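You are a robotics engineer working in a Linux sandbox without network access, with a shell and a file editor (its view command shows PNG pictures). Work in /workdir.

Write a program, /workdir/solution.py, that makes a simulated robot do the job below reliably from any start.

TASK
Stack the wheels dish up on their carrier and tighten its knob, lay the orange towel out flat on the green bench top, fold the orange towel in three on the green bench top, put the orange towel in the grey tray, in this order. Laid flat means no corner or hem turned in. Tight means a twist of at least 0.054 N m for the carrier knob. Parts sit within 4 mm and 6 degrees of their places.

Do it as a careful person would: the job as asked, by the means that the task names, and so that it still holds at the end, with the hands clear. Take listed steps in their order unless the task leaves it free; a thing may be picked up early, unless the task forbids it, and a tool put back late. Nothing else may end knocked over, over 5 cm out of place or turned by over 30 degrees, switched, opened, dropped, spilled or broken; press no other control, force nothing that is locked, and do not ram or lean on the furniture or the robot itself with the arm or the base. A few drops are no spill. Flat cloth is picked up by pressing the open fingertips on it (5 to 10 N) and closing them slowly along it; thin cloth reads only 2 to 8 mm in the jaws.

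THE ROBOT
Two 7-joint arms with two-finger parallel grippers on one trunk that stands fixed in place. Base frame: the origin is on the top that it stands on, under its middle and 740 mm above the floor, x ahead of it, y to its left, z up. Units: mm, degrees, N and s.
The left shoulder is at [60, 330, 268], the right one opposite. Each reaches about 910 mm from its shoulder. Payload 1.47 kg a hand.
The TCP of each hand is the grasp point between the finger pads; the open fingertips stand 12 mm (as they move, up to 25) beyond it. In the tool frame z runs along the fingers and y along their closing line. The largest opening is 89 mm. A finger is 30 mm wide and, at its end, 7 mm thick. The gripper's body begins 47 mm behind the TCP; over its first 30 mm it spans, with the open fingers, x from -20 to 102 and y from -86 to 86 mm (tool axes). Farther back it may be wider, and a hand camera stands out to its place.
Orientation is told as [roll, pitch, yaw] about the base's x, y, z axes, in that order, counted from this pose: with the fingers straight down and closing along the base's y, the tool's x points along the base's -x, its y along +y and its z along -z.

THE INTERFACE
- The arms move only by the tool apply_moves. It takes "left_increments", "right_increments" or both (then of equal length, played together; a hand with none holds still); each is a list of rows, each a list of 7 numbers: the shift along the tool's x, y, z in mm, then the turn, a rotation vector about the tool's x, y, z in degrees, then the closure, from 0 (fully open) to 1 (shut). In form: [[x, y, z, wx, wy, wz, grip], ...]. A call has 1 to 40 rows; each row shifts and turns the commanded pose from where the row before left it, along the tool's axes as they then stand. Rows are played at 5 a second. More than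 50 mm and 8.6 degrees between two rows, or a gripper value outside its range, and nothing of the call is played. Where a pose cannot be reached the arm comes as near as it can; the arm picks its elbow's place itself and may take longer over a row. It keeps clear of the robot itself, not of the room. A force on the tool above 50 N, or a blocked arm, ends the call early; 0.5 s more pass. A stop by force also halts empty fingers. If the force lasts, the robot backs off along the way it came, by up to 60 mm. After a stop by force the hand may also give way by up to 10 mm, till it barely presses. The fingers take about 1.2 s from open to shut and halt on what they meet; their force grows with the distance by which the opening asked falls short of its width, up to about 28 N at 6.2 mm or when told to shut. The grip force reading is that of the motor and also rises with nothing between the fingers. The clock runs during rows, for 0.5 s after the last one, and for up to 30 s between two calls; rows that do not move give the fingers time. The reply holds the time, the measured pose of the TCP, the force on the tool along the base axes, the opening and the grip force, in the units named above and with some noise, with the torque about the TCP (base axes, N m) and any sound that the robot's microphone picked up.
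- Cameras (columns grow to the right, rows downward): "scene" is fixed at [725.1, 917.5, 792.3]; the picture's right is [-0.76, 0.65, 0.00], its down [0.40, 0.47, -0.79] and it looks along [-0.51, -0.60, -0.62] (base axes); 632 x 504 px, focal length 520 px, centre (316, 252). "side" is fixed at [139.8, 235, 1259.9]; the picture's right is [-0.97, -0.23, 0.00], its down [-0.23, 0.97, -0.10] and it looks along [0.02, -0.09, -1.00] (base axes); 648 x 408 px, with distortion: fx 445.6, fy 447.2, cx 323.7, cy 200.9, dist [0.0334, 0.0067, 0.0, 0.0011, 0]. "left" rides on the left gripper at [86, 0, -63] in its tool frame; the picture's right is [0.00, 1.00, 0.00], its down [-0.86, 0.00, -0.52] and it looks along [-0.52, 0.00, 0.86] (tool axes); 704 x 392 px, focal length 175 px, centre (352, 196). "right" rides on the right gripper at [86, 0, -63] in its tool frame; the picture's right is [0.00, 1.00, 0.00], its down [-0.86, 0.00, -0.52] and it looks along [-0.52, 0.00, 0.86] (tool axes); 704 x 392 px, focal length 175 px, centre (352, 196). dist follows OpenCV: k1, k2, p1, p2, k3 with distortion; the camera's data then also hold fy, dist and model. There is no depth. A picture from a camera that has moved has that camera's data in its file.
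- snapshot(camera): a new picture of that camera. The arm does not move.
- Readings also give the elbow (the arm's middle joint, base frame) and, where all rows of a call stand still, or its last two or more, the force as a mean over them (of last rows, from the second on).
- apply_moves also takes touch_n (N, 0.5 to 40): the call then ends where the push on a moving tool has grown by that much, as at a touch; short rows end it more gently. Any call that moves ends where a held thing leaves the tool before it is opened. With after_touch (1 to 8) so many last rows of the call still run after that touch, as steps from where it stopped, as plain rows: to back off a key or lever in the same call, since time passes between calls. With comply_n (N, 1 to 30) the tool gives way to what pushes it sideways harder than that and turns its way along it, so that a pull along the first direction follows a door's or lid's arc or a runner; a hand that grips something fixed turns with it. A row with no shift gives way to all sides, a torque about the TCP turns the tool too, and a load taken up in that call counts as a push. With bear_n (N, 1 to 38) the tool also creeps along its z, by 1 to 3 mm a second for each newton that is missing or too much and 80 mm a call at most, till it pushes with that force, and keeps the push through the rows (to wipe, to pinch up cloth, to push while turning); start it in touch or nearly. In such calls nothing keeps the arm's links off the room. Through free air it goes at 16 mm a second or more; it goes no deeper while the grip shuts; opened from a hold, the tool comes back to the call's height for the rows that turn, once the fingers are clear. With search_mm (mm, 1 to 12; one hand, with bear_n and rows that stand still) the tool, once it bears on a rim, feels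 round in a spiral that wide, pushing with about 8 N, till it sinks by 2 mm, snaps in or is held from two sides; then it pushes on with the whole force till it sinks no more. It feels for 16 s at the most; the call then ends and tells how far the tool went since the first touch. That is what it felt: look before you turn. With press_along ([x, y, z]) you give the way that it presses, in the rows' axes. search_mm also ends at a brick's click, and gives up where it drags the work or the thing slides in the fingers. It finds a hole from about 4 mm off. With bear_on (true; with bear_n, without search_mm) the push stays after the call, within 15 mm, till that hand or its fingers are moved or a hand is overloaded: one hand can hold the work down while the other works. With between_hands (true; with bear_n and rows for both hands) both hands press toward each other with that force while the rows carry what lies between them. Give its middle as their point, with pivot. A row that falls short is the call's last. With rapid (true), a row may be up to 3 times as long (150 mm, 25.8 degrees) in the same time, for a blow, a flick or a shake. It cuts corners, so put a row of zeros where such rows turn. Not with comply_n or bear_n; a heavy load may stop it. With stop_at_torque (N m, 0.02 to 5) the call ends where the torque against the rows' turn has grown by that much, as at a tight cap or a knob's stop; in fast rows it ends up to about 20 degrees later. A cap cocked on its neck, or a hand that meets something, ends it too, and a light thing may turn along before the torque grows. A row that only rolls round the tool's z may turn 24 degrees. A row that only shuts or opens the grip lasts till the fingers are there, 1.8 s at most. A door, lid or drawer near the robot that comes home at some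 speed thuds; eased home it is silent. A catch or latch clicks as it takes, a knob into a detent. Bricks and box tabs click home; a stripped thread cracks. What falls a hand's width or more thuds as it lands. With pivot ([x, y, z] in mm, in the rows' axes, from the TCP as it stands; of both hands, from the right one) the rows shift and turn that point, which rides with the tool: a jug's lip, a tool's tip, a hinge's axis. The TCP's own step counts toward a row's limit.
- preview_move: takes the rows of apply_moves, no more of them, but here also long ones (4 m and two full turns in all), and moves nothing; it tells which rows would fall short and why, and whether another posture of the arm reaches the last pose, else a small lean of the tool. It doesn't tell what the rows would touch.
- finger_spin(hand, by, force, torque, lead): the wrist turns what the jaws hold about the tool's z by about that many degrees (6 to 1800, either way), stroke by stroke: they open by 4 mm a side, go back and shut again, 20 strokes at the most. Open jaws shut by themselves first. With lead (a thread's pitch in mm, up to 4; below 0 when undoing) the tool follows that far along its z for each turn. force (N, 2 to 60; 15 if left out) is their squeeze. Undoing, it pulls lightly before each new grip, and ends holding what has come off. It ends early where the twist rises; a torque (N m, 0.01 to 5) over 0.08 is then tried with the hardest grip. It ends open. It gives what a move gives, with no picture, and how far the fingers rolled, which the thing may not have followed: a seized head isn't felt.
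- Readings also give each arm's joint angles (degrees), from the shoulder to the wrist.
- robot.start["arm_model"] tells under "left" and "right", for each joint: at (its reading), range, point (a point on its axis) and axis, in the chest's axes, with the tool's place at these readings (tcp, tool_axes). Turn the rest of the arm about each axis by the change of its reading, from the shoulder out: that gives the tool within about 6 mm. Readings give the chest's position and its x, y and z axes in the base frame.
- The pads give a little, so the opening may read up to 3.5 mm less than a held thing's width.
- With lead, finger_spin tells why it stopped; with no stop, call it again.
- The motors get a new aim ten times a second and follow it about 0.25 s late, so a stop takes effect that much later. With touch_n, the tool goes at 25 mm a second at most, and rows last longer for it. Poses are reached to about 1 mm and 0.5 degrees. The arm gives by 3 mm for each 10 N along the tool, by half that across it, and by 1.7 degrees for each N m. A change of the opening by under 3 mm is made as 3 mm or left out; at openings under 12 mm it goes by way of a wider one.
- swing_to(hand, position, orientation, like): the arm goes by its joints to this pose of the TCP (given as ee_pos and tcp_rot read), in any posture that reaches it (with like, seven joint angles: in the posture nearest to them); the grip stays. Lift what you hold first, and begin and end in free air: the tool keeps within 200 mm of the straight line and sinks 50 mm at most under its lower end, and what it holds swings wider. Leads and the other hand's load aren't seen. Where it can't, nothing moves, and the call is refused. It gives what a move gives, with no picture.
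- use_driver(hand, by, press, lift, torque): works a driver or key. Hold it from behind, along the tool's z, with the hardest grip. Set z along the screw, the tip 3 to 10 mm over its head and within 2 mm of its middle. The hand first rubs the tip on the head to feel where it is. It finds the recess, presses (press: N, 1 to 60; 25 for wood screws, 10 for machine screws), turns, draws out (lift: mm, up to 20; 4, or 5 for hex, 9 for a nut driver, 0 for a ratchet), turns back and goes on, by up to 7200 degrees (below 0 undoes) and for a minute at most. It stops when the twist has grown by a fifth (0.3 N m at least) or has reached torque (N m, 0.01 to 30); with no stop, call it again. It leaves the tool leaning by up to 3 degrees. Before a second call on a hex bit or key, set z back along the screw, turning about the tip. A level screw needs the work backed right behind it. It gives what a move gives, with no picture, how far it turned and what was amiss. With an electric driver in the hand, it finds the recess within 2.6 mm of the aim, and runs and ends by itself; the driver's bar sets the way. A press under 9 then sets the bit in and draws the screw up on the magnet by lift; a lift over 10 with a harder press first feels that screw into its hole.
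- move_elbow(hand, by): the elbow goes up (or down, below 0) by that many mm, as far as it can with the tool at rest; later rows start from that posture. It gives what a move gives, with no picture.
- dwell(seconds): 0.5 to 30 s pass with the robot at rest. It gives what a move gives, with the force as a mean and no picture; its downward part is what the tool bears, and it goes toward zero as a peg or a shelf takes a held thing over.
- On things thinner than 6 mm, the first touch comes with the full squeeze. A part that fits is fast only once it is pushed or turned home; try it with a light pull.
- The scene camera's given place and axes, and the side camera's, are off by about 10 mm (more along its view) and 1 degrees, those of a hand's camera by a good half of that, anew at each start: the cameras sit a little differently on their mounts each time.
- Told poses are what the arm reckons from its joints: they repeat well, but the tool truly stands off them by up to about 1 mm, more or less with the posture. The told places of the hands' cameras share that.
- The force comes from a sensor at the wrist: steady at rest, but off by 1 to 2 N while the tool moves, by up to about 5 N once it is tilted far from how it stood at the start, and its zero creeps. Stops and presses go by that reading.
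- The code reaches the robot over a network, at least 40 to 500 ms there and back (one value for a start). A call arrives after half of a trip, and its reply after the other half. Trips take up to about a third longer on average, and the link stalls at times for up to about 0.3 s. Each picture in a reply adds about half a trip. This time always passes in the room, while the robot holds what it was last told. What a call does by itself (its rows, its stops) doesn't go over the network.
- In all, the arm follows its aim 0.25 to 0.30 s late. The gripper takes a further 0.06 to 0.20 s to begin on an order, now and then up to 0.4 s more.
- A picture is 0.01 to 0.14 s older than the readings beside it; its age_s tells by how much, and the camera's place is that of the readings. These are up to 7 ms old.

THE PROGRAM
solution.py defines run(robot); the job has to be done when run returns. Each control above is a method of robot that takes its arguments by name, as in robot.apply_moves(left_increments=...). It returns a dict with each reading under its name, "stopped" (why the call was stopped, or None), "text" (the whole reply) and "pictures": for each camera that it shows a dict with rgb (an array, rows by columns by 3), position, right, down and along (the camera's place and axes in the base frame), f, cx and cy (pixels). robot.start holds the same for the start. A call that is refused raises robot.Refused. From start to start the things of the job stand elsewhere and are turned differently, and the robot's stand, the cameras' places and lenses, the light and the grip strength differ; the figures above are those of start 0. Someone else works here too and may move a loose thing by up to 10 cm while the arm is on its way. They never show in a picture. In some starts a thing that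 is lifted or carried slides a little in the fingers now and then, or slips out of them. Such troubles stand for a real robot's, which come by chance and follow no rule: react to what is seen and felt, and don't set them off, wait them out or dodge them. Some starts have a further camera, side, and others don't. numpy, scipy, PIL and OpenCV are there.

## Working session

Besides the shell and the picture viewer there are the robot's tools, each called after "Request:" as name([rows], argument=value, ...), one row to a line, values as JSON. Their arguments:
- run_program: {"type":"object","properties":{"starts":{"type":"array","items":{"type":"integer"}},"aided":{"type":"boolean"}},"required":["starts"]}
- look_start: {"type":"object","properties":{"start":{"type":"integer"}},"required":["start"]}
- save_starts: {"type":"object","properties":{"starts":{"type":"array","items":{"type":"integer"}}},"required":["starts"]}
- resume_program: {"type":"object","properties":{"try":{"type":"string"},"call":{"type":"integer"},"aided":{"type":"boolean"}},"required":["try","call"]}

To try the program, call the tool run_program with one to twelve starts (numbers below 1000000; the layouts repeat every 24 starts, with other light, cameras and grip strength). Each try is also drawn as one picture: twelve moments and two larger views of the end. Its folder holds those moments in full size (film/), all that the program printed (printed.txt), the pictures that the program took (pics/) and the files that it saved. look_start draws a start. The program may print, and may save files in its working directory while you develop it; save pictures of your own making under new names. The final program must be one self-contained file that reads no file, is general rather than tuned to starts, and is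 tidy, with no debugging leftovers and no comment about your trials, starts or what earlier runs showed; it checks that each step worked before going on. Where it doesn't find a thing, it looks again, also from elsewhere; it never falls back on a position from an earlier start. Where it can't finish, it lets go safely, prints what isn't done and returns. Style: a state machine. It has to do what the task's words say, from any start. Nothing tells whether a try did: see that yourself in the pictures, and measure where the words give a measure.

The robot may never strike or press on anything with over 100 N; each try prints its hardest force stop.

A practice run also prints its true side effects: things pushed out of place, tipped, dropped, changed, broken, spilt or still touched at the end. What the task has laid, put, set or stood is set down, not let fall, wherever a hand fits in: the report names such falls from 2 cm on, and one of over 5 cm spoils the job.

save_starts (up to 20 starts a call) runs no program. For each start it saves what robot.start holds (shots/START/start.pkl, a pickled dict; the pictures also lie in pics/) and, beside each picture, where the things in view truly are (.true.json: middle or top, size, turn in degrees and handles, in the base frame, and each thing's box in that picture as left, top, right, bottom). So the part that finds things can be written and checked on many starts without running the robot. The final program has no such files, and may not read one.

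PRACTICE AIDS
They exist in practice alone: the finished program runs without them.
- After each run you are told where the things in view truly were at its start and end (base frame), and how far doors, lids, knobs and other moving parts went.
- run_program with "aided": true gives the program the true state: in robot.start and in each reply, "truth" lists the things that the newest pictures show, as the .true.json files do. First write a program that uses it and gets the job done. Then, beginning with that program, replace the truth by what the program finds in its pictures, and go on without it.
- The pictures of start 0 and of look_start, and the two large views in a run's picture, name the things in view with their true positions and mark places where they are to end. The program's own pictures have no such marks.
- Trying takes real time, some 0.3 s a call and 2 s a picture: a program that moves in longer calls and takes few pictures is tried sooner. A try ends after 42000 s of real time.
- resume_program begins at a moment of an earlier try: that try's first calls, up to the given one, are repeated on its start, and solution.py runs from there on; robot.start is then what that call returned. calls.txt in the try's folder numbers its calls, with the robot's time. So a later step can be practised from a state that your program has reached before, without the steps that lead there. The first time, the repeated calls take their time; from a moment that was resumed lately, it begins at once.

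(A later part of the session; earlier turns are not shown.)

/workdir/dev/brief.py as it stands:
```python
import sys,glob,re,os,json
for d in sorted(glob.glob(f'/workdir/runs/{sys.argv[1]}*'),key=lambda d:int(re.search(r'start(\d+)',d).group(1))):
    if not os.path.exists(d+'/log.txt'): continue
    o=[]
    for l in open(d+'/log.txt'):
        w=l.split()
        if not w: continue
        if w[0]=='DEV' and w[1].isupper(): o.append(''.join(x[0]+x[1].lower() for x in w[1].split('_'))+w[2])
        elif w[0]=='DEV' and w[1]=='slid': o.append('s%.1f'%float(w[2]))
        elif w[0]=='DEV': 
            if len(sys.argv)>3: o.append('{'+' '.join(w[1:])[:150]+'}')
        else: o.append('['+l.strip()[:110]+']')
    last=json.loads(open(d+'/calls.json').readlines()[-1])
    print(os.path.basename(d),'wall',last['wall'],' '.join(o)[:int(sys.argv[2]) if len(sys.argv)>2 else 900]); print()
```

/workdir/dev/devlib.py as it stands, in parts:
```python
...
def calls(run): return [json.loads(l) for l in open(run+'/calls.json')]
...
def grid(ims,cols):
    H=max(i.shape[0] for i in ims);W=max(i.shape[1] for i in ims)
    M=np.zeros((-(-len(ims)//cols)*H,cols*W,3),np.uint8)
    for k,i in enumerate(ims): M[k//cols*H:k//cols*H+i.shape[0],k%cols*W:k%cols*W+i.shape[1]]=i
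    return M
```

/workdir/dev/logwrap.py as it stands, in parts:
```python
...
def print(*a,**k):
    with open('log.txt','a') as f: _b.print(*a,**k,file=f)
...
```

View /workdir/start0/pics/000_scene.png

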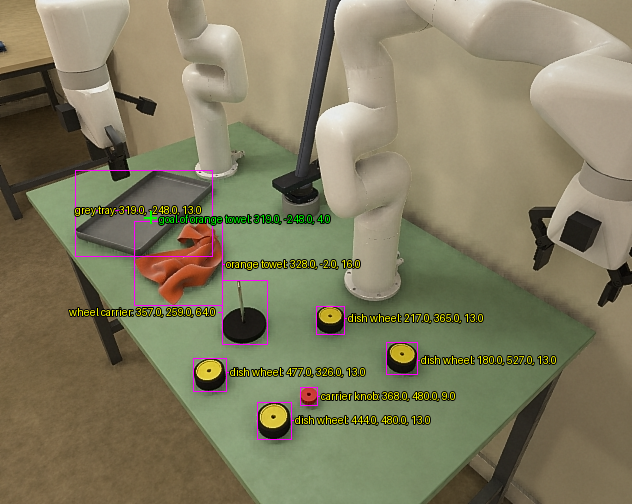

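View /workdir/tmp/a.png

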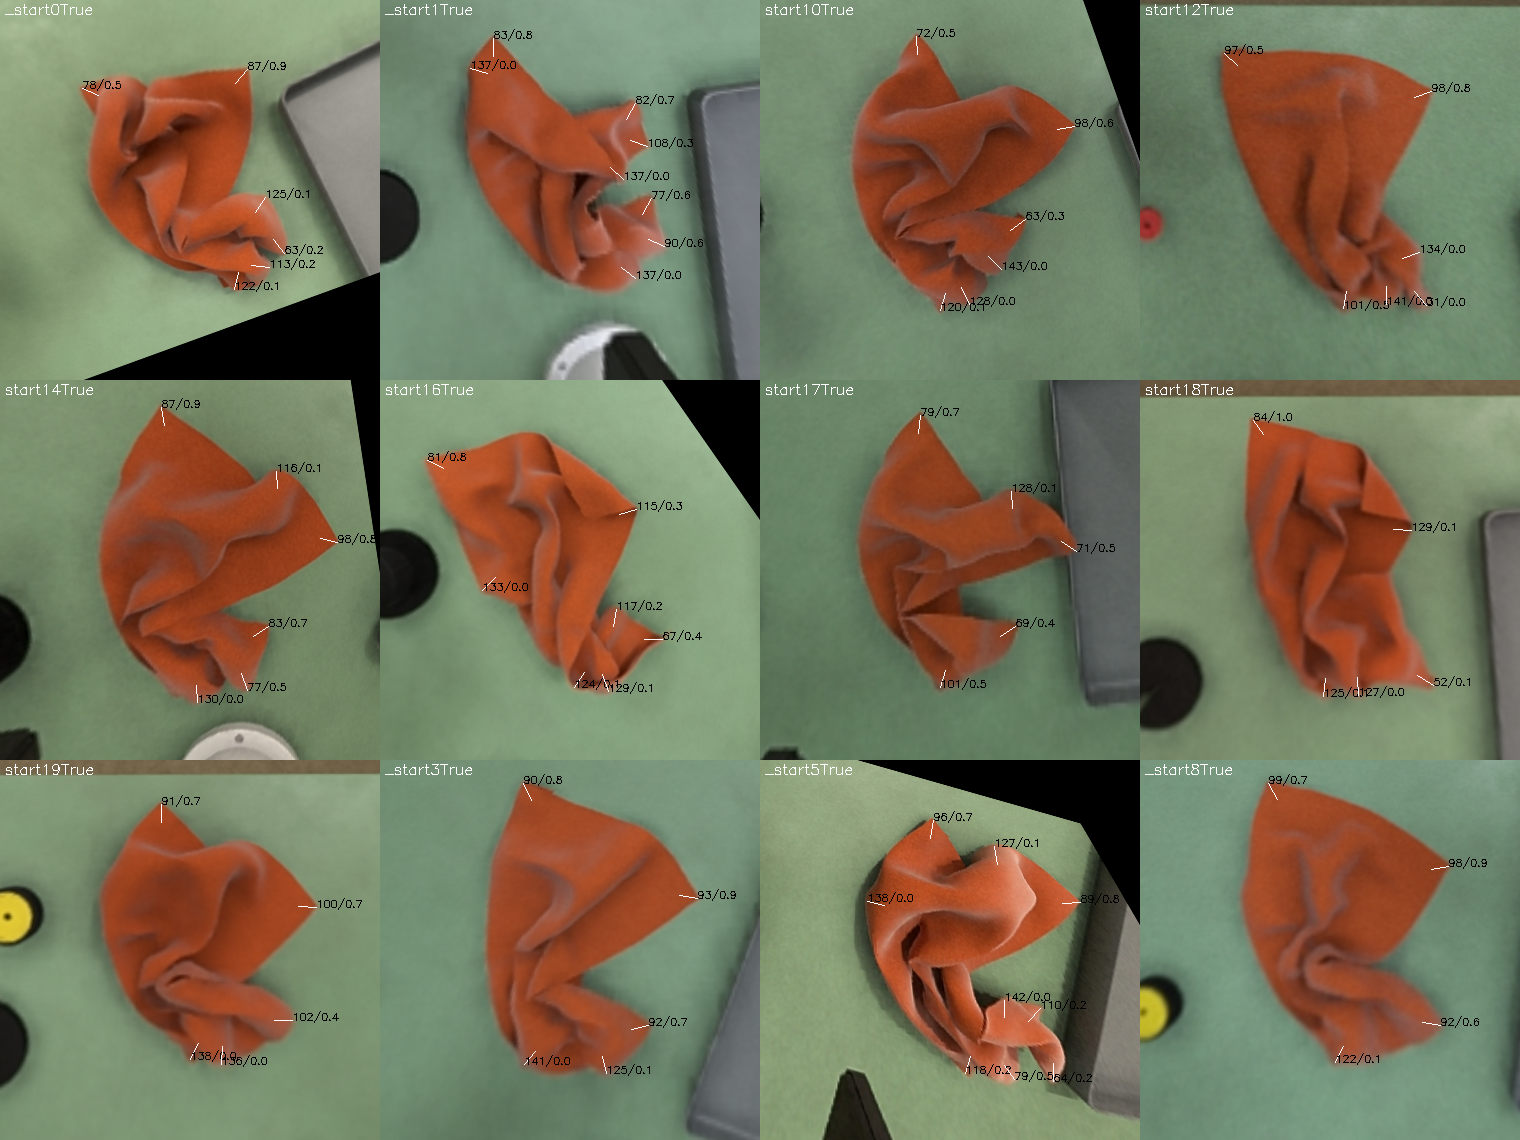

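View /workdir/runs/004_start8/film.png

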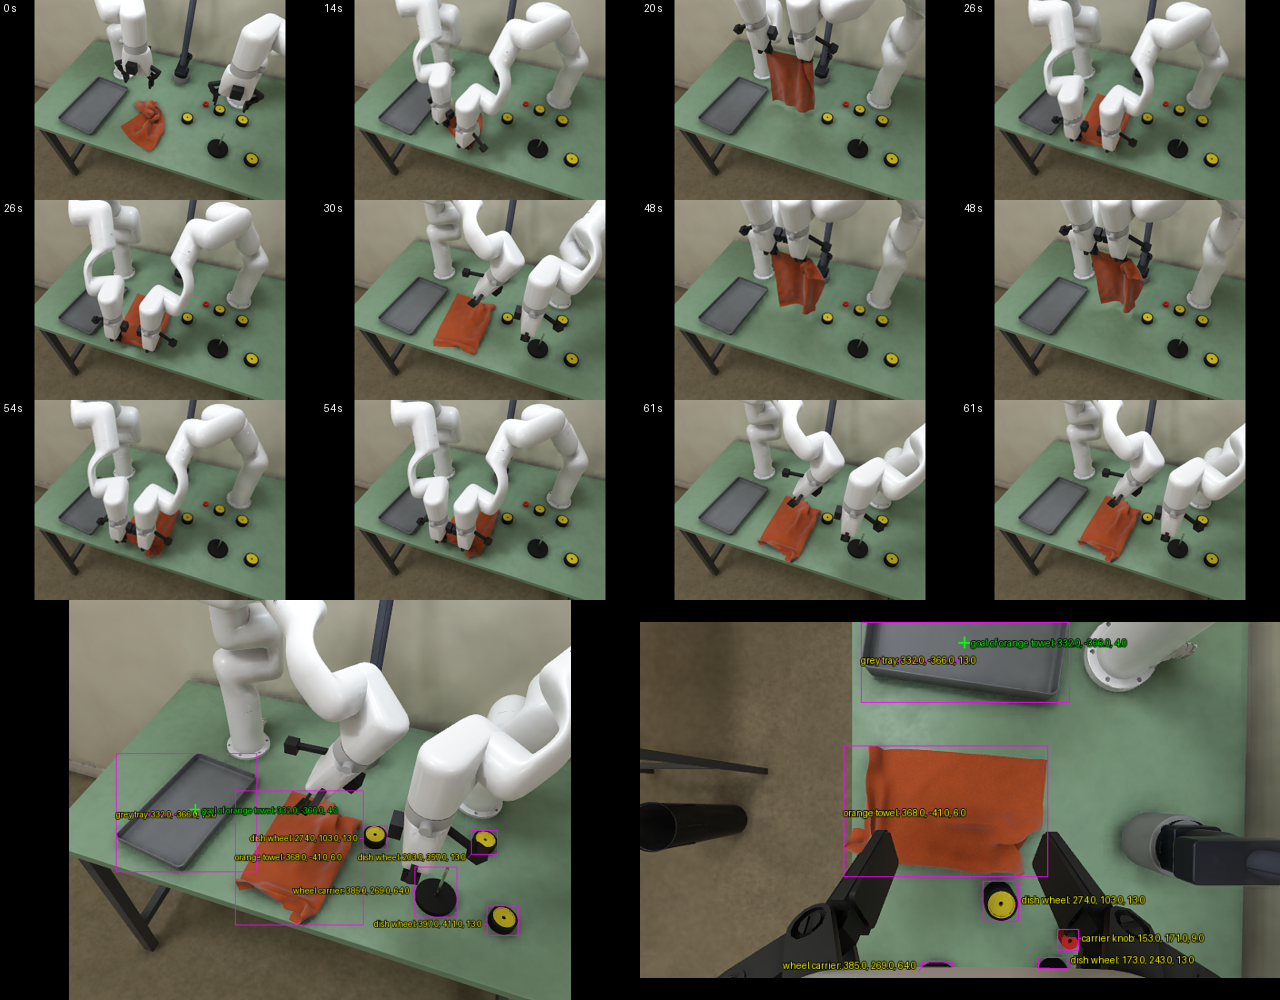

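```bash
cd /workdir; cat tmp/lay.py; python3 tmp/lay.py; cp tmp/a.png tmp/lay.png 2>/dev/null; for s in 8 32 56 80 104; do echo == $s; grep -v '^$' runs/004_start$s/log.txt | grep -i 'towel\|w0\|ins\|open' | cut -c1-220 | head -14; done
```

```text
import sys; sys.path.insert(0,'dev')
from devlib import *
ims=[]
sc=0.24
for s in range(20):
    L=layout(s)
    im=np.full((int(780*sc),int(1700*sc),3),40,np.uint8)
    P=lambda p:(int((850-p[1])*sc),int((570-p[0])*sc))
    def rect(c,size,yaw):
        a=np.radians(yaw); u=np.array([np.cos(a),np.sin(a)]); v=np.array([-u[1],u[0]])
        return np.array([P(np.array(c[:2])+i*u*size[0]/2+j*v*size[1]/2) for i,j in((1,1),(1,-1),(-1,-1),(-1,1))])
    for t in L:
        if t['name']=='green bench top': cv2.fillPoly(im,[rect(t['top'],t['size'],t['yaw'])],(120,170,130))
    for t in L:
        n=t['name']
        if n=='grey tray' and 'centre' in t: cv2.fillPoly(im,[rect(t['centre'],t['size'],t['yaw'])],(110,110,110))
        if n=='orange towel':
            cv2.fillPoly(im,[np.array([P(p) for p in t['corners']])],(40,100,230))
            for k,p in enumerate(t['own_corners']): cv2.putText(im,str(k),P(p),0,.3,(255,255,255))
        if n=='dish wheel': cv2.circle(im,P(t['centre']),int(28*sc),(0,220,240),-1)
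        if n=='carrier knob': cv2.circle(im,P(t['centre']),int(15*sc),(0,0,240),-1)
        if n=='wheel carrier': cv2.circle(im,P(t['centre']),int(45*sc),(0,0,0),-1)
    for p,r in(((60,330),64),((60,-330),64),((0,0),48)): cv2.circle(im,P(p),int(r*sc),(255,255,255),-1)
    cv2.putText(im,str(s),(4,14),0,.5,(255,255,255))
    ims.append(im)
cv2.imwrite('tmp/a.png',grid(ims,4))
== 8
w0 50
   TOWEL {'top_z': 61.0, 'own_corners': [[258.0, -155.0, 4.0], [234.0, -62.0, 1.0], [480.0, -51.0, 1.0], [414.0, -189.0, 1.0]], 'lies_open': 0.43}
ins 28.0
   TOWEL {'top_z': 67.0, 'own_corners': [[258.0, -155.0, 1.0], [235.0, -61.0, 1.0], [461.0, -47.0, 42.0], [392.0, -181.0, 34.0]], 'lies_open': 0.36}
   TOWEL {'top_z': 369.0, 'own_corners': [[277.0, -180.0, 40.0], [255.0, 29.0, 35.0], [280.0, -28.0, 345.0], [281.0, -181.0, 335.0]], 'lies_open': 0.08}
   TOWEL {'top_z': 30.0, 'own_corners': [[199.0, -196.0, 1.0], [230.0, 34.0, 1.0], [481.0, -31.0, 1.0], [494.0, -181.0, 1.0]], 'lies_open': 0.67}
[28.0|441] open left p=[480.1, -7.2, 109.1] r=[0.2, -0.2, -89.8] F=[0.0, 0.1, -0.4] T=[-0.01, 0.01, 0.0] w=49.5 g=0.0 stop=None
[28.0|441] open right p=[480.2, -165.5, 109.2] r=[0.0, 0.3, 89.9] F=[-0.2, 0.0, 0.0] T=[-0.01, -0.03, 0.0] w=49.9 g=0.0 stop=None
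   TOWEL {'top_z': 29.0, 'own_corners': [[198.0, -196.0, 1.0], [230.0, 34.0, 1.0], [496.0, -32.0, 2.0], [518.0, -175.0, 1.0]], 'lies_open': 0.71}
   TOWEL {'top_z': 29.0, 'own_corners': [[198.0, -196.0, 1.0], [230.0, 34.0, 1.0], [496.0, -32.0, 2.0], [518.0, -175.0, 1.0]], 'lies_open': 0.71}
ins 28.0
   TOWEL {'top_z': 68.0, 'own_corners': [[237.0, -207.0, 1.0], [247.0, 23.0, 1.0], [511.0, -28.0, 7.0], [495.0, -178.0, 35.0]], 'lies_open': 0.61}
   TOWEL {'top_z': 367.0, 'own_corners': [[293.0, -128.0, 55.0], [258.0, 34.0, 60.0], [302.0, -15.0, 293.0], [284.0, -159.0, 336.0]], 'lies_open': 0.11}
   TOWEL {'top_z': 28.0, 'own_corners': [[187.0, -144.0, 1.0], [252.0, 58.0, 1.0], [512.0, -29.0, 1.0], [492.0, -156.0, 1.0]], 'lies_open': 0.67}
== 32
w0 34
   TOWEL {'top_z': 61.0, 'own_corners': [[258.0, -155.0, 4.0], [234.0, -62.0, 1.0], [480.0, -51.0, 1.0], [414.0, -189.0, 1.0]], 'lies_open': 0.43}
ins 20.0
   TOWEL {'top_z': 63.0, 'own_corners': [[258.0, -155.0, 1.0], [235.0, -61.0, 1.0], [464.0, -42.0, 52.0], [421.0, -186.0, 23.0]], 'lies_open': 0.39}
   TOWEL {'top_z': 362.0, 'own_corners': [[290.0, -171.0, 26.0], [276.0, 50.0, 27.0], [280.0, -21.0, 351.0], [304.0, -177.0, 320.0]], 'lies_open': 0.08}
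   TOWEL {'top_z': 24.0, 'own_corners': [[230.0, -190.0, 4.0], [225.0, 57.0, 1.0], [478.0, -21.0, 6.0], [509.0, -182.0, 1.0]], 'lies_open': 0.75}
[29.9|407] open left p=[477.8, -3.8, 108.6] r=[-0.3, -0.2, -90.0] F=[-0.1, -0.2, -0.2] T=[0.02, -0.02, -0.01] w=49.9 g=0.0 stop=None
[29.9|407] open right p=[478.1, -164.5, 108.1] r=[0.0, 0.2, 90.3] F=[-0.1, 0.0, -0.5] T=[0.01, -0.01, 0.01] w=50.3 g=0.1 stop=None
   TOWEL {'top_z': 23.0, 'own_corners': [[230.0, -190.0, 4.0], [225.0, 57.0, 1.0], [490.0, -28.0, 6.0], [508.0, -184.0, 1.0]], 'lies_open': 0.77}
   TOWEL {'top_z': 23.0, 'own_corners': [[230.0, -190.0, 4.0], [225.0, 57.0, 1.0], [490.0, -28.0, 6.0], [508.0, -184.0, 1.0]], 'lies_open': 0.77}
ins 11.0
   TOWEL {'top_z': 65.0, 'own_corners': [[241.0, -205.0, 3.0], [232.0, 46.0, 1.0], [481.0, -33.0, 48.0], [498.0, -187.0, 48.0]], 'lies_open': 0.73}
   TOWEL {'top_z': 364.0, 'own_corners': [[289.0, -154.0, 28.0], [258.0, 67.0, 33.0], [281.0, -11.0, 349.0], [279.0, -165.0, 348.0]], 'lies_open': 0.09}
   TOWEL {'top_z': 31.0, 'own_corners': [[209.0, -168.0, 2.0], [160.0, 41.0, 7.0], [480.0, -11.0, 4.0], [479.0, -165.0, 2.0]], 'lies_open': 0.74}
== 56
w0 50
   TOWEL {'top_z': 61.0, 'own_corners': [[258.0, -155.0, 4.0], [234.0, -62.0, 1.0], [480.0, -51.0, 1.0], [414.0, -189.0, 1.0]], 'lies_open': 0.43}
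ins 28.0
   TOWEL {'top_z': 71.0, 'own_corners': [[258.0, -155.0, 1.0], [235.0, -60.0, 1.0], [464.0, -43.0, 45.0], [396.0, -180.0, 35.0]], 'lies_open': 0.37}
   TOWEL {'top_z': 373.0, 'own_corners': [[253.0, -169.0, 57.0], [252.0, -28.0, 51.0], [281.0, -23.0, 347.0], [278.0, -177.0, 334.0]], 'lies_open': 0.11}
   TOWEL {'top_z': 30.0, 'own_corners': [[181.0, -145.0, 14.0], [192.0, 20.0, 1.0], [482.0, -25.0, 2.0], [468.0, -169.0, 1.0]], 'lies_open': 0.63}
[30.3|466] open left p=[480.5, -5.9, 109.2] r=[0.1, -0.2, -90.1] F=[0.0, 0.1, -0.1] T=[0.0, -0.01, 0.0] w=50.0 g=0.1 stop=None
[30.3|466] open right p=[478.7, -161.6, 108.0] r=[0.2, 0.0, 90.2] F=[0.1, 0.1, -0.2] T=[-0.02, 0.02, 0.0] w=49.7 g=0.2 stop=None
   TOWEL {'top_z': 23.0, 'own_corners': [[181.0, -142.0, 16.0], [192.0, 20.0, 2.0], [500.0, -30.0, 1.0], [466.0, -173.0, 1.0]], 'lies_open': 0.65}
   TOWEL {'top_z': 23.0, 'own_corners': [[181.0, -142.0, 16.0], [192.0, 20.0, 2.0], [500.0, -30.0, 1.0], [466.0, -173.0, 1.0]], 'lies_open': 0.65}
ins 28.0
   TOWEL {'top_z': 76.0, 'own_corners': [[210.0, -147.0, 5.0], [200.0, 11.0, 1.0], [482.0, -28.0, 36.0], [425.0, -151.0, 1.0]], 'lies_open': 0.56}
   TOWEL {'top_z': 374.0, 'own_corners': [[295.0, -230.0, 119.0], [256.0, 4.0, 69.0], [283.0, -5.0, 334.0], [281.0, -149.0, 290.0]], 'lies_open': 0.09}
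   TOWEL {'top_z': 33.0, 'own_corners': [[252.0, -246.0, 1.0], [194.0, 3.0, 1.0], [489.0, -1.0, 1.0], [426.0, -143.0, 1.0]], 'lies_open': 0.74}
== 80
w0 34
   TOWEL {'top_z': 61.0, 'own_corners': [[258.0, -155.0, 4.0], [234.0, -62.0, 1.0], [480.0, -51.0, 1.0], [414.0, -189.0, 1.0]], 'lies_open': 0.43}
ins 20.0
   TOWEL {'top_z': 62.0, 'own_corners': [[258.0, -155.0, 1.0], [235.0, -61.0, 1.0], [456.0, -32.0, 45.0], [445.0, -183.0, 1.0]], 'lies_open': 0.41}
   TOWEL {'top_z': 362.0, 'own_corners': [[264.0, -30.0, 1.0], [297.0, 116.0, 30.0], [270.0, 55.0, 335.0], [280.0, 83.0, 192.0]], 'lies_open': 0.14}
   TOWEL {'top_z': 46.0, 'own_corners': [[243.0, -31.0, 1.0], [230.0, 119.0, 1.0], [467.0, 51.0, 3.0], [351.0, 53.0, 14.0]], 'lies_open': 0.36}
[28.9|429] open left p=[478.9, 61.9, 109.2] r=[0.0, -0.2, -89.8] F=[0.1, -0.4, -0.2] T=[0.06, 0.02, 0.0] w=50.0 g=0.1 stop=None
[28.9|429] open right p=[479.8, -233.4, 110.7] r=[-0.3, 0.1, 90.3] F=[0.2, 0.2, 0.0] T=[-0.04, 0.03, 0.01] w=50.0 g=0.2 stop=None
   TOWEL {'top_z': 45.0, 'own_corners': [[243.0, -31.0, 1.0], [230.0, 120.0, 1.0], [460.0, 49.0, 10.0], [348.0, 53.0, 9.0]], 'lies_open': 0.36}
   TOWEL {'top_z': 45.0, 'own_corners': [[243.0, -31.0, 1.0], [230.0, 120.0, 1.0], [460.0, 49.0, 10.0], [348.0, 53.0, 9.0]], 'lies_open': 0.36}
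ins 11.0
   TOWEL {'top_z': 45.0, 'own_corners': [[243.0, -31.0, 1.0], [230.0, 120.0, 1.0], [460.0, 49.0, 10.0], [348.0, 53.0, 9.0]], 'lies_open': 0.36}
   TOWEL {'top_z': 45.0, 'own_corners': [[243.0, -31.0, 1.0], [230.0, 120.0, 1.0], [460.0, 49.0, 10.0], [348.0, 53.0, 9.0]], 'lies_open': 0.36}
   TOWEL {'top_z': 45.0, 'own_corners': [[243.0, -31.0, 1.0], [230.0, 120.0, 1.0], [460.0, 49.0, 10.0], [348.0, 53.0, 9.0]], 'lies_open': 0.36}
== 104
w0 50
   TOWEL {'top_z': 61.0, 'own_corners': [[258.0, -155.0, 4.0], [234.0, -62.0, 1.0], [480.0, -51.0, 1.0], [414.0, -189.0, 1.0]], 'lies_open': 0.43}
ins 28.0
   TOWEL {'top_z': 71.0, 'own_corners': [[258.0, -155.0, 1.0], [239.0, -57.0, 1.0], [464.0, -44.0, 45.0], [395.0, -181.0, 35.0]], 'lies_open': 0.36}
   TOWEL {'top_z': 373.0, 'own_corners': [[278.0, -183.0, 41.0], [256.0, 31.0, 38.0], [281.0, -27.0, 348.0], [283.0, -182.0, 336.0]], 'lies_open': 0.08}
   TOWEL {'top_z': 31.0, 'own_corners': [[197.0, -191.0, 1.0], [212.0, 35.0, 1.0], [483.0, -28.0, 3.0], [485.0, -171.0, 1.0]], 'lies_open': 0.66}
[27.3|434] open left p=[480.2, -7.8, 108.9] r=[0.1, -0.1, -90.0] F=[0.5, -0.1, 0.2] T=[0.01, 0.07, 0.0] w=50.4 g=0.0 stop=None
[27.3|434] open right p=[479.2, -163.7, 108.8] r=[0.0, 0.0, 89.7] F=[0.2, 0.2, -0.3] T=[-0.03, 0.02, 0.01] w=50.0 g=0.1 stop=None
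   TOWEL {'top_z': 29.0, 'own_corners': [[196.0, -191.0, 1.0], [217.0, 37.0, 1.0], [496.0, -30.0, 2.0], [501.0, -170.0, 1.0]], 'lies_open': 0.7}
   TOWEL {'top_z': 29.0, 'own_corners': [[196.0, -191.0, 1.0], [217.0, 37.0, 1.0], [496.0, -30.0, 2.0], [501.0, -170.0, 1.0]], 'lies_open': 0.7}
ins 19.0
   TOWEL {'top_z': 76.0, 'own_corners': [[228.0, -199.0, 1.0], [230.0, 28.0, 1.0], [478.0, -24.0, 48.0], [487.0, -180.0, 48.0]], 'lies_open': 0.62}
   TOWEL {'top_z': 378.0, 'own_corners': [[267.0, -182.0, 59.0], [236.0, 11.0, 44.0], [281.0, -12.0, 346.0], [286.0, -166.0, 349.0]], 'lies_open': 0.1}
   TOWEL {'top_z': 32.0, 'own_corners': [[208.0, -173.0, 1.0], [207.0, 44.0, 1.0], [481.0, -11.0, 4.0], [484.0, -169.0, 2.0]], 'lies_open': 0.66}
```

```bash
cd /workdir; grep -v '^$' runs/004_start32/log.txt | grep -i 'up \|stretch\|lay' | cut -c1-260; ls runs/004_start32/pics; python3 - <<'E'
import sys; sys.path.insert(0,'dev')
from devlib import *
fs=sorted(glob.glob('runs/004_start32/pics/*scene.png'))[1:]
ims=[cv2.resize(cv2.imread(f)[20:480,100:560],None,fx=1.1,fy=1.1) for f in fs]
cv2.imwrite('tmp/b.png',grid(ims,3))
E
cat runs/003_start8/printed.txt | grep -i towel | cut -c1-200 | head
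```

```text
[18.5|276] up left p=[286.8, -10.8, 371.7] r=[-19.4, -0.1, -90.1] F=[0.1, 0.3, -0.8] T=[-0.05, 0.02, -0.03] w=3.9 g=28.0 stop=None
[18.5|276] up right p=[289.7, -158.4, 372.9] r=[19.8, 0.2, 89.6] F=[0.0, -0.7, 0.2] T=[0.09, -0.01, -0.05] w=1.2 g=5.5 stop=None
[20.3|306] stretch left p=[287.3, -2.2, 372.0] r=[-19.5, 0.0, -90.1] F=[0.0, -1.5, -0.9] T=[0.01, 0.01, -0.06] w=3.9 g=27.8 stop=stopped in row 4 (left hand): the force on the tool changed by as much as was asked; the commanded pose now lies on the row's line,
[20.3|306] stretch right p=[289.2, -166.9, 373.1] r=[20.0, 0.0, 89.6] F=[0.2, 0.3, 0.5] T=[0.11, 0.01, -0.05] w=1.2 g=5.6 stop=stopped in row 4 (left hand): the force on the tool changed by as much as was asked; the commanded pose now lies on the row's line, a
[27.0|381] lay left p=[477.5, -3.0, 28.5] r=[-0.2, -0.1, -89.9] F=[0.6, -0.3, 0.7] T=[0.02, 0.1, -0.02] w=3.9 g=27.8 stop=None
[27.0|381] lay right p=[478.7, -164.5, 28.2] r=[0.3, 0.3, 90.4] F=[0.0, 0.2, 0.0] T=[-0.02, 0.01, 0.0] w=1.2 g=5.6 stop=None
[47.8|531] up left p=[289.2, -26.2, 372.8] r=[-20.1, 0.2, -90.2] F=[0.3, 0.0, -0.2] T=[-0.03, 0.01, 0.0] w=2.0 g=27.6 stop=None
[47.8|531] up right p=[286.5, -145.1, 372.5] r=[19.6, -0.2, 90.3] F=[-0.1, -0.1, 0.4] T=[0.03, -0.05, -0.01] w=2.3 g=28.2 stop=None
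[49.4|548] stretch left p=[289.2, -21.5, 373.4] r=[-20.0, 0.1, -90.2] F=[0.0, -1.2, -0.4] T=[-0.04, -0.02, 0.0] w=2.0 g=28.0 stop=stopped in row 3 (left hand): the force on the tool changed by as much as was asked; the commanded pose now lies on the row's line
[49.4|548] stretch right p=[286.7, -150.3, 372.5] r=[19.7, -0.3, 90.3] F=[0.1, 0.4, 0.3] T=[0.11, -0.03, -0.04] w=2.3 g=27.8 stop=stopped in row 3 (left hand): the force on the tool changed by as much as was asked; the commanded pose now lies on the row's line
[55.9|613] lay left p=[478.9, -22.3, 30.3] r=[-0.1, 0.3, -90.1] F=[0.2, -1.3, 1.0] T=[0.0, 0.09, 0.0] w=2.0 g=28.3 stop=None
[55.9|613] lay right p=[479.2, -150.4, 28.3] r=[0.2, 0.3, 89.7] F=[0.1, 1.4, -0.3] T=[-0.06, 0.06, -0.01] w=2.3 g=27.4 stop=None
000_left.json
000_left.png
000_right.json
000_right.png
000_scene.json
000_scene.png
000_side.json
000_side.png
005_left.json
005_left.png
006_right.json
006_right.png
010_scene.json
010_scene.png
013_scene.json
013_scene.png
017_right.json
017_right.png
018_scene.json
018_scene.png
023_left.json
023_left.png
024_right.json
024_right.png
028_scene.json
028_scene.png
031_scene.json
031_scene.png
034_right.json
034_right.png
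036_scene.json
036_scene.png
   TOWEL {'top_z': 61.0, 'own_corners': [[258.0, -155.0, 4.0], [234.0, -62.0, 1.0], [480.0, -51.0, 1.0], [414.0, -189.0, 1.0]], 'lies_open': 0.43}
   TOWEL {'top_z': 62.0, 'own_corners': [[257.0, -155.0, 1.0], [234.0, -62.0, 1.0], [502.0, -24.0, 1.0], [404.0, -178.0, 35.0]], 'lies_open': 0.4}
   TOWEL {'top_z': 356.0, 'own_corners': [[209.0, -197.0, 39.0], [287.0, -228.0, 2.0], [279.0, -90.0, 144.0], [260.0, -186.0, 329.0]], 'lies_open': 0.15}
   TOWEL {'top_z': 356.0, 'own_corners': [[220.0, -242.0, 37.0], [267.0, -152.0, 1.0], [251.0, -166.0, 140.0], [261.0, -232.0, 329.0]], 'lies_open': 0.15}
   TOWEL {'top_z': 350.0, 'own_corners': [[242.0, -246.0, 30.0], [267.0, -152.0, 1.0], [261.0, -164.0, 134.0], [269.0, -232.0, 323.0]], 'lies_open': 0.15}
   TOWEL {'top_z': 66.0, 'own_corners': [[231.0, -236.0, 1.0], [268.0, -151.0, 1.0], [254.0, -129.0, 1.0], [261.0, -244.0, 5.0]], 'lies_open': 0.2}
```

View /workdir/tmp/b.png

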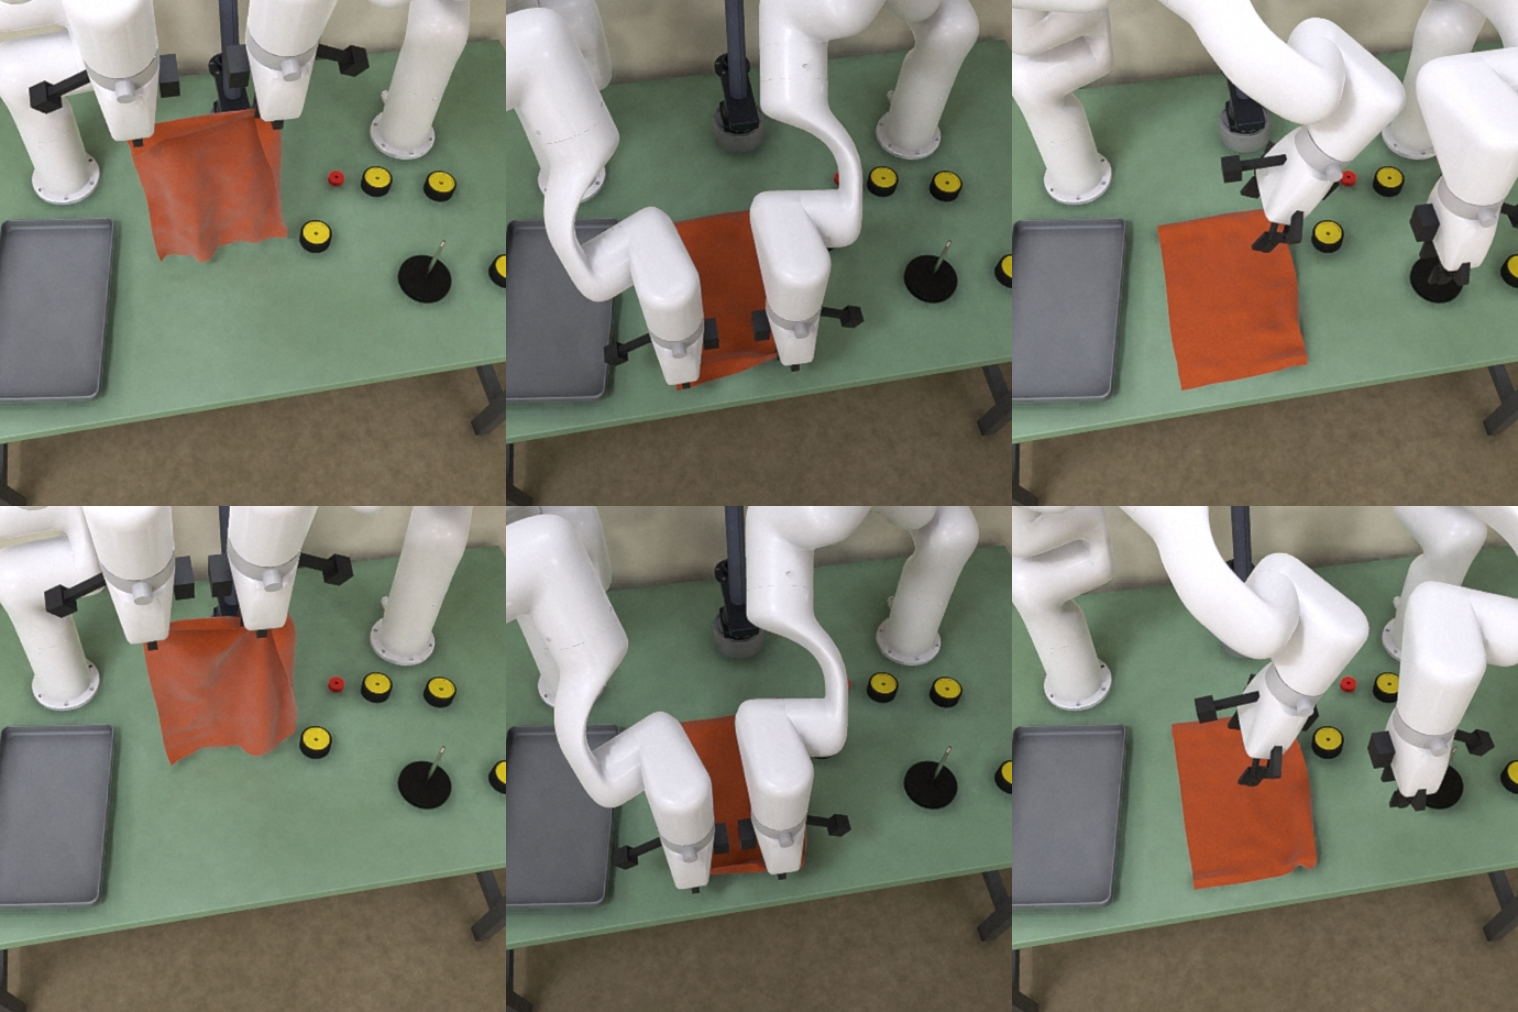

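View /workdir/tmp/lay.png

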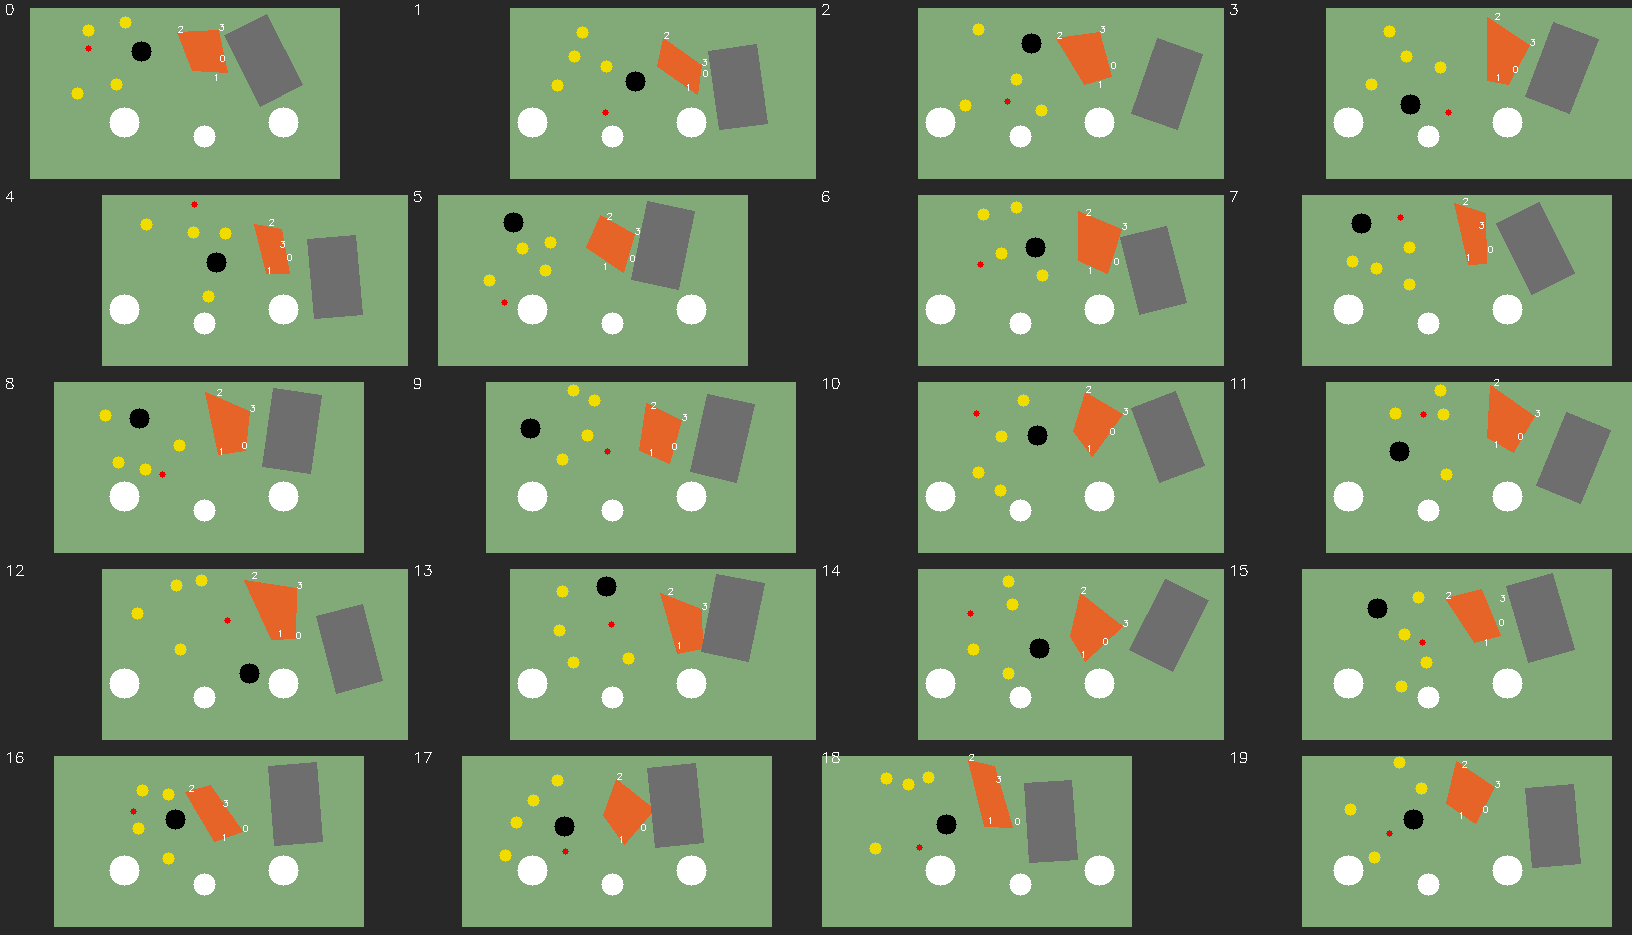

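```bash
cd /workdir; python3 dev/brief.py 005 420; grep -l finger_spin runs/005*/calls.json | head -3; python3 - <<'E'
import sys; sys.path.insert(0,'dev')
from devlib import *
for run in ['runs/005_start0','runs/005_start10']:
    for c in calls(run):
        if c['name']=='finger_spin':
            r=c['r']; h=c['kw']['hand']; print(run,c['n'],r[h+'_ee_pos'],r[h+'_gripper_width'],r['stopped'],[l[:230] for l in r['text'].split('\n') if not l.startswith(('left_','right_','chest','clock','stopped'))],[k for k in r if not k.startswith(('left','right'))])
E
```

```text
005_start0 wall 1594.3 Su0 ChCa22 PiPa24 PiPa26 PiPa28 BrOvRo35 s1.5 ThWh38 ChCa42 PiPa44 BrOvRo53 s1.2 ThWh57 ChCa62 PiPa64 BrOvRo73 s0.3 ThWh78 ChCa81 PiPa83 BrOvRo92 s0.3 ThWh97 ChCa100 PiPa102 BrOvRo109 s0.7 StKn112 TiKn140 ChCa143 ChTo145

005_start1 wall 830.6 Su0 ChCa22 [CHECK_CARRIER: the carrier is not where it was] Su26 ChCa32 PiPa34 BrOvRo41 s0.3 ThWh46 ChCa50 PiPa52 BrOvRo60 [BRING_OVER_ROD: stopped in row 7 (left hand): the arm was blocked (upper arm on something outside); the comman] Su63 ChCa69 PiPa71 PiPa76 PiPa81 PiPa88 PiPa95 PiPa102 PiPa109 PiPa116 PiPa122 PiPa129 PiPa134 PiPa139 PiPa144 PiPa149 PiPa155 PiPa160 PiPa167 PiPa173 PiPa180 PiPa186 PiPa193 PiPa200

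005_start3 wall 2523.0 Su0 ChCa22 PiPa24 BrOvRo33 s2.9 SeAs35 [SET_ASIDE: stopped in row 6 (left hand): the arm was blocked; the commanded pose is now the measured one] Su38 ChCa44 PiPa46 PiPa48 PiPa50 BrOvRo59 s0.6 SeAs61 PiPa65 BrOvRo72 s0.3 SeAs74 PiPa78 BrOvRo85 s0.5 SeAs87 PiPa91 BrOvRo100 s0.3 SeAs102 PiPa106 BrOvRo114 s0.4 SeAs116 PiPa120 BrOvRo129 s0.6 SeAs131 PiPa135 BrOvRo142 s0.5 SeAs144 PiPa148 BrOvRo157 s0.4 SeAs159 PiPa163 Br

005_start5 wall 2066.1 Su0 ChCa22 PiPa24 BrOvRo32 s0.3 ThWh37 ChCa41 PiPa43 BrOvRo51 s5.5 SeAs53 PiPa57 BrOvRo64 s0.6 ThWh69 ChCa73 PiPa75 BrOvRo84 s0.4 ThWh89 ChCa93 PiPa95 BrOvRo104 s1.9 ThWh107 ChCa111 PiPa113 SeAs120 PiPa124 SeAs132 PiPa136 SeAs145 PiPa149 SeAs158 PiPa162 SeAs169 PiPa173 SeAs180 PiPa184 SeAs193 PiPa197 SeAs205 PiPa209 SeAs218 PiPa222 SeAs229 PiPa233 SeAs241 PiPa245 SeAs254 PiPa258 SeAs267 PiPa271 SeAs280 PiPa284 SeAs29

005_start8 wall 2802.7 Su0 ChCa22 PiPa24 BrOvRo31 s2.4 ThWh36 SeAs41 PiPa45 BrOvRo53 s3.7 SeAs55 PiPa59 BrOvRo66 s3.5 SeAs68 PiPa72 BrOvRo80 s3.6 SeAs82 PiPa86 BrOvRo95 s2.9 SeAs97 PiPa101 BrOvRo108 s3.0 SeAs110 PiPa114 BrOvRo121 s3.3 SeAs123 PiPa127 BrOvRo136 s3.4 SeAs138 PiPa142 BrOvRo149 s3.7 SeAs151 PiPa155 BrOvRo164 s3.1 SeAs166 PiPa170 BrOvRo179 s3.6 SeAs181 PiPa185 BrOvRo192 s4.1 SeAs194 PiPa198 BrOvRo207 s3.2 SeAs209 PiPa213 BrOvRo

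005_start10 wall 1780.0 Su0 ChCa22 PiPa24 BrOvRo31 s9.6 SeAs33 PiPa37 BrOvRo46 s0.2 ThWh50 ChCa54 PiPa56 BrOvRo65 s5.6 SeAs67 PiPa71 BrOvRo78 s0.1 ThWh81 ChCa86 PiPa88 BrOvRo96 s0.2 ThWh101 ChCa105 PiPa107 BrOvRo116 s0.8 ThWh119 ChCa123 PiPa125 BrOvRo133 s0.5 StKn136 TiKn140 ChCa143 TiKn145 ChCa153 ChTo155

005_start12 wall 3777.6 Su0 ChCa22 PiPa24 BrOvRo33 s1.1 ThWh38 SeAs42 PiPa46 BrOvRo53 s0.4 ThWh58 SeAs62 PiPa66 BrOvRo75 s1.2 ThWh78 SeAs82 PiPa86 BrOvRo95 s0.7 ThWh98 SeAs102 PiPa106 BrOvRo113 s2.5 ThWh118 SeAs122 PiPa126 BrOvRo135 s0.6 ThWh139 SeAs143 PiPa147 BrOvRo155 s0.5 SeAs157 PiPa161 BrOvRo170 s0.5 SeAs172 PiPa176 BrOvRo185 s0.4 ThWh190 SeAs194 PiPa198 BrOvRo207 s0.9 SeAs209 PiPa213 BrOvRo222 s2.9 SeAs224 PiPa228 BrOvRo237 s2.5 ThWh

005_start14 wall 2278.3 Su0 ChCa22 PiPa24 BrOvRo33 s0.2 BrOvRo35 s0.1 ThWh40 ChCa44 PiPa46 BrOvRo55 s0.0 ThWh59 ChCa63 PiPa65 BrOvRo74 s0.4 ThWh77 ChCa80 PiPa82 BrOvRo89 s0.7 ThWh92 ChCa96 PiPa98 BrOvRo107 s0.9 StKn110 TiKn138 ChCa141 TiKn143 ChCa149 TiKn151 ChCa159 ChTo161

005_start16 wall 2428.8 Su0 [SURVEY: stopped in row 6 (left hand): the arm was blocked (upper arm on something outside); the commanded pose] Su9 ChCa32 PiPa34 BrOvRo41 [BRING_OVER_ROD: stopped in row 9 (left hand): the held thing left the tool; the commanded pose is now the meas] Su44 ChCa50 PiPa52 BrOvRo61 s0.4 ThWh66 ChCa70 PiPa72 BrOvRo81 s0.3 ThWh84 SeAs88 PiPa92 BrOvRo101 s0.1 ThWh105 ChCa109 PiPa111 BrOvRo120 s0.1 ThWh125 SeAs129 PiPa

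005_start17 wall 1933.7 Su0 ChCa23 PiPa25 BrOvRo32 s0.6 ThWh37 ChCa41 PiPa43 BrOvRo50 s0.2 ThWh53 ChCa58 PiPa60 BrOvRo69 s0.2 ThWh74 ChCa77 PiPa79 BrOvRo88 s0.4 ThWh91 ChCa94 PiPa96 [PICK_PART: the right arm fell short of its goal] Su100 ChCa106 PiPa108 [PICK_PART: the right arm fell short of its goal] Su112 [SURVEY: the left arm fell short of its goal] Su118 ChCa124 PiPa126 [PICK_PART: the right arm fell short of its goal] Su130 ChCa136 Pi

005_start18 wall 1227.6 Su0 ChCa22 PiPa24 BrOvRo32 s0.7 ThWh37 ChCa41 [CHECK_CARRIER: the carrier is not where it was] Su45 ChCa59 PiPa61 [PICK_PART: the wheel is not where it was] Su65 ChCa79 PiPa81 BrOvRo88 s0.4 ThWh93 ChCa98 PiPa100 BrOvRo109 s0.5 ThWh112 ChCa116 [CHECK_CARRIER: no loose wheel is in view] Su120 ChCa126 [CHECK_CARRIER: no loose wheel is in view] Su130 ChCa136 PiPa138 [PICK_PART: the wheel is not where it was] Su142 ChCa14

005_start19 wall 1571.7 Su0 ChCa22 PiPa24 BrOvRo32 s1.0 ThWh36 ChCa40 PiPa42 BrOvRo51 s5.6 SeAs53 PiPa57 BrOvRo65 s1.9 ThWh69 ChCa73 PiPa75 BrOvRo83 s5.4 SeAs85 [SET_ASIDE: stopped in row 6 (left hand): the arm was blocked (upper arm on something outside); the commanded p] Su88 ChCa94 PiPa96 [PICK_PART: stopped in row 2 (left hand): the arm was blocked (upper arm on something outside); the commanded p] Su99 ChCa105 PiPa107 [PICK_PART: the r

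runs/005_start0/calls.json
runs/005_start10/calls.json
runs/005_start14/calls.json
runs/005_start0 142 [355.4, 258.0, 143.6] 44.5 the twist at the wrist rose to the torque asked for ['fingers rolled: 552.0', 'strokes: 5'] ['stopped', 'text', 'clock', 'chest position', 'chest axes', 'fingers rolled', 'strokes', 'truth']
runs/005_start10 142 [313.0, -75.1, 150.5] 44.9 None ['fingers rolled: 1080.0', 'strokes: 7'] ['stopped', 'text', 'clock', 'chest position', 'chest axes', 'fingers rolled', 'strokes', 'truth']
runs/005_start10 152 [312.6, -75.1, 145.8] 44.9 the twist at the wrist rose to the torque asked for ['fingers rolled: 1036.0', 'strokes: 8'] ['stopped', 'text', 'clock', 'chest position', 'chest axes', 'fingers rolled', 'strokes', 'truth']
```

```bash
cd /workdir; python3 - <<'E'
import sys; sys.path.insert(0,'dev')
from devlib import *
for run in sorted(glob.glob('runs/00[45]*')):
    prev=None; C=calls(run)
    for i,c in enumerate(C):
        if c['name']=='finger_spin':
            r=c['r']; h=c['kw']['hand']
            k=[t for d in C[i:i+5] if d['name']=='snapshot' for t in d['r'].get('truth',[]) if t['name'] in('carrier knob','wheel carrier')][:2]
            print(run[5:],c['kw']['by'],c['kw']['torque'],'dt %.0f'%(r['clock']-prev['clock']),'j7',prev[h+'_joint angles'][6],r[h+'_joint angles'][6],h,'z',prev[h+'_ee_pos'][2],r[h+'_ee_pos'][2],r['fingers rolled'],r['strokes'],bool(r['stopped']),[(t['centre'][2],t['yaw']) for t in k])
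        if 'clock' in c['r'] and 'left_ee_pos' in c['r']: prev=c['r']
E
```

```text
004_start11 720 0.08 dt 53 j7 17.2 7.0 right z 151.3 149.1 720.0 6 False [(64.0, 16.0), (130.0, 153.0)]
004_start11 720 0.08 dt 54 j7 7.0 5.5 right z 149.1 147.7 720.0 6 False [(64.0, 16.0), (128.0, 152.0)]
004_start11 720 0.08 dt 61 j7 5.5 -3.8 right z 147.7 146.5 691.0 7 True [(64.0, 15.0), (126.0, 159.0)]
004_start13 720 0.08 dt 52 j7 22.2 9.3 right z 153.5 154.1 720.0 6 False [(64.0, -158.0), (130.0, -36.0)]
004_start13 720 0.08 dt 54 j7 9.3 7.4 right z 154.1 152.7 720.0 6 False [(64.0, -159.0), (128.0, -35.0)]
004_start13 720 0.08 dt 53 j7 7.4 7.5 right z 152.7 150.5 720.0 6 False [(64.0, -160.0), (126.0, -35.0)]
004_start13 720 0.08 dt 17 j7 7.5 94.6 right z 150.5 150.0 107.0 3 True [(64.0, -159.0), (126.0, 175.0)]
004_start19 720 0.08 dt 22 j7 -0.3 -30.0 right z 165.4 162.3 150.0 2 True []
005_start0 1080 0.1 dt 43 j7 -22.1 -140.0 left z 145.2 143.6 552.0 5 True [(64.0, -161.0), (130.0, -26.0)]
005_start10 1080 0.1 dt 66 j7 -9.1 160.7 right z 152.4 150.5 1080.0 7 False [(64.0, -98.0), (129.0, 50.0)]
005_start10 1080 0.1 dt 75 j7 -8.0 101.0 right z 149.1 145.8 1036.0 8 True [(64.0, -104.0), (126.0, 55.0)]
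005_start14 1080 0.1 dt 64 j7 1.3 57.8 left z 144.4 143.4 675.0 8 False [(64.0, 70.0), (130.0, 34.0)]
005_start14 1080 0.1 dt 66 j7 -0.1 -150.6 left z 148.8 147.9 1050.0 7 False [(64.0, 69.0), (127.0, 64.0)]
005_start14 1080 0.1 dt 39 j7 0.9 -14.6 left z 149.8 148.4 407.0 5 True [(64.0, 54.0), (126.0, -11.0)]
005_start16 1080 0.1 dt 65 j7 20.6 -159.4 left z 153.1 149.9 1080.0 7 False [(64.0, 110.0), (129.0, -89.0)]
005_start16 1080 0.1 dt 74 j7 2.1 -104.6 left z 148.6 146.4 1031.0 8 True [(64.0, 104.0), (126.0, -91.0)]
```

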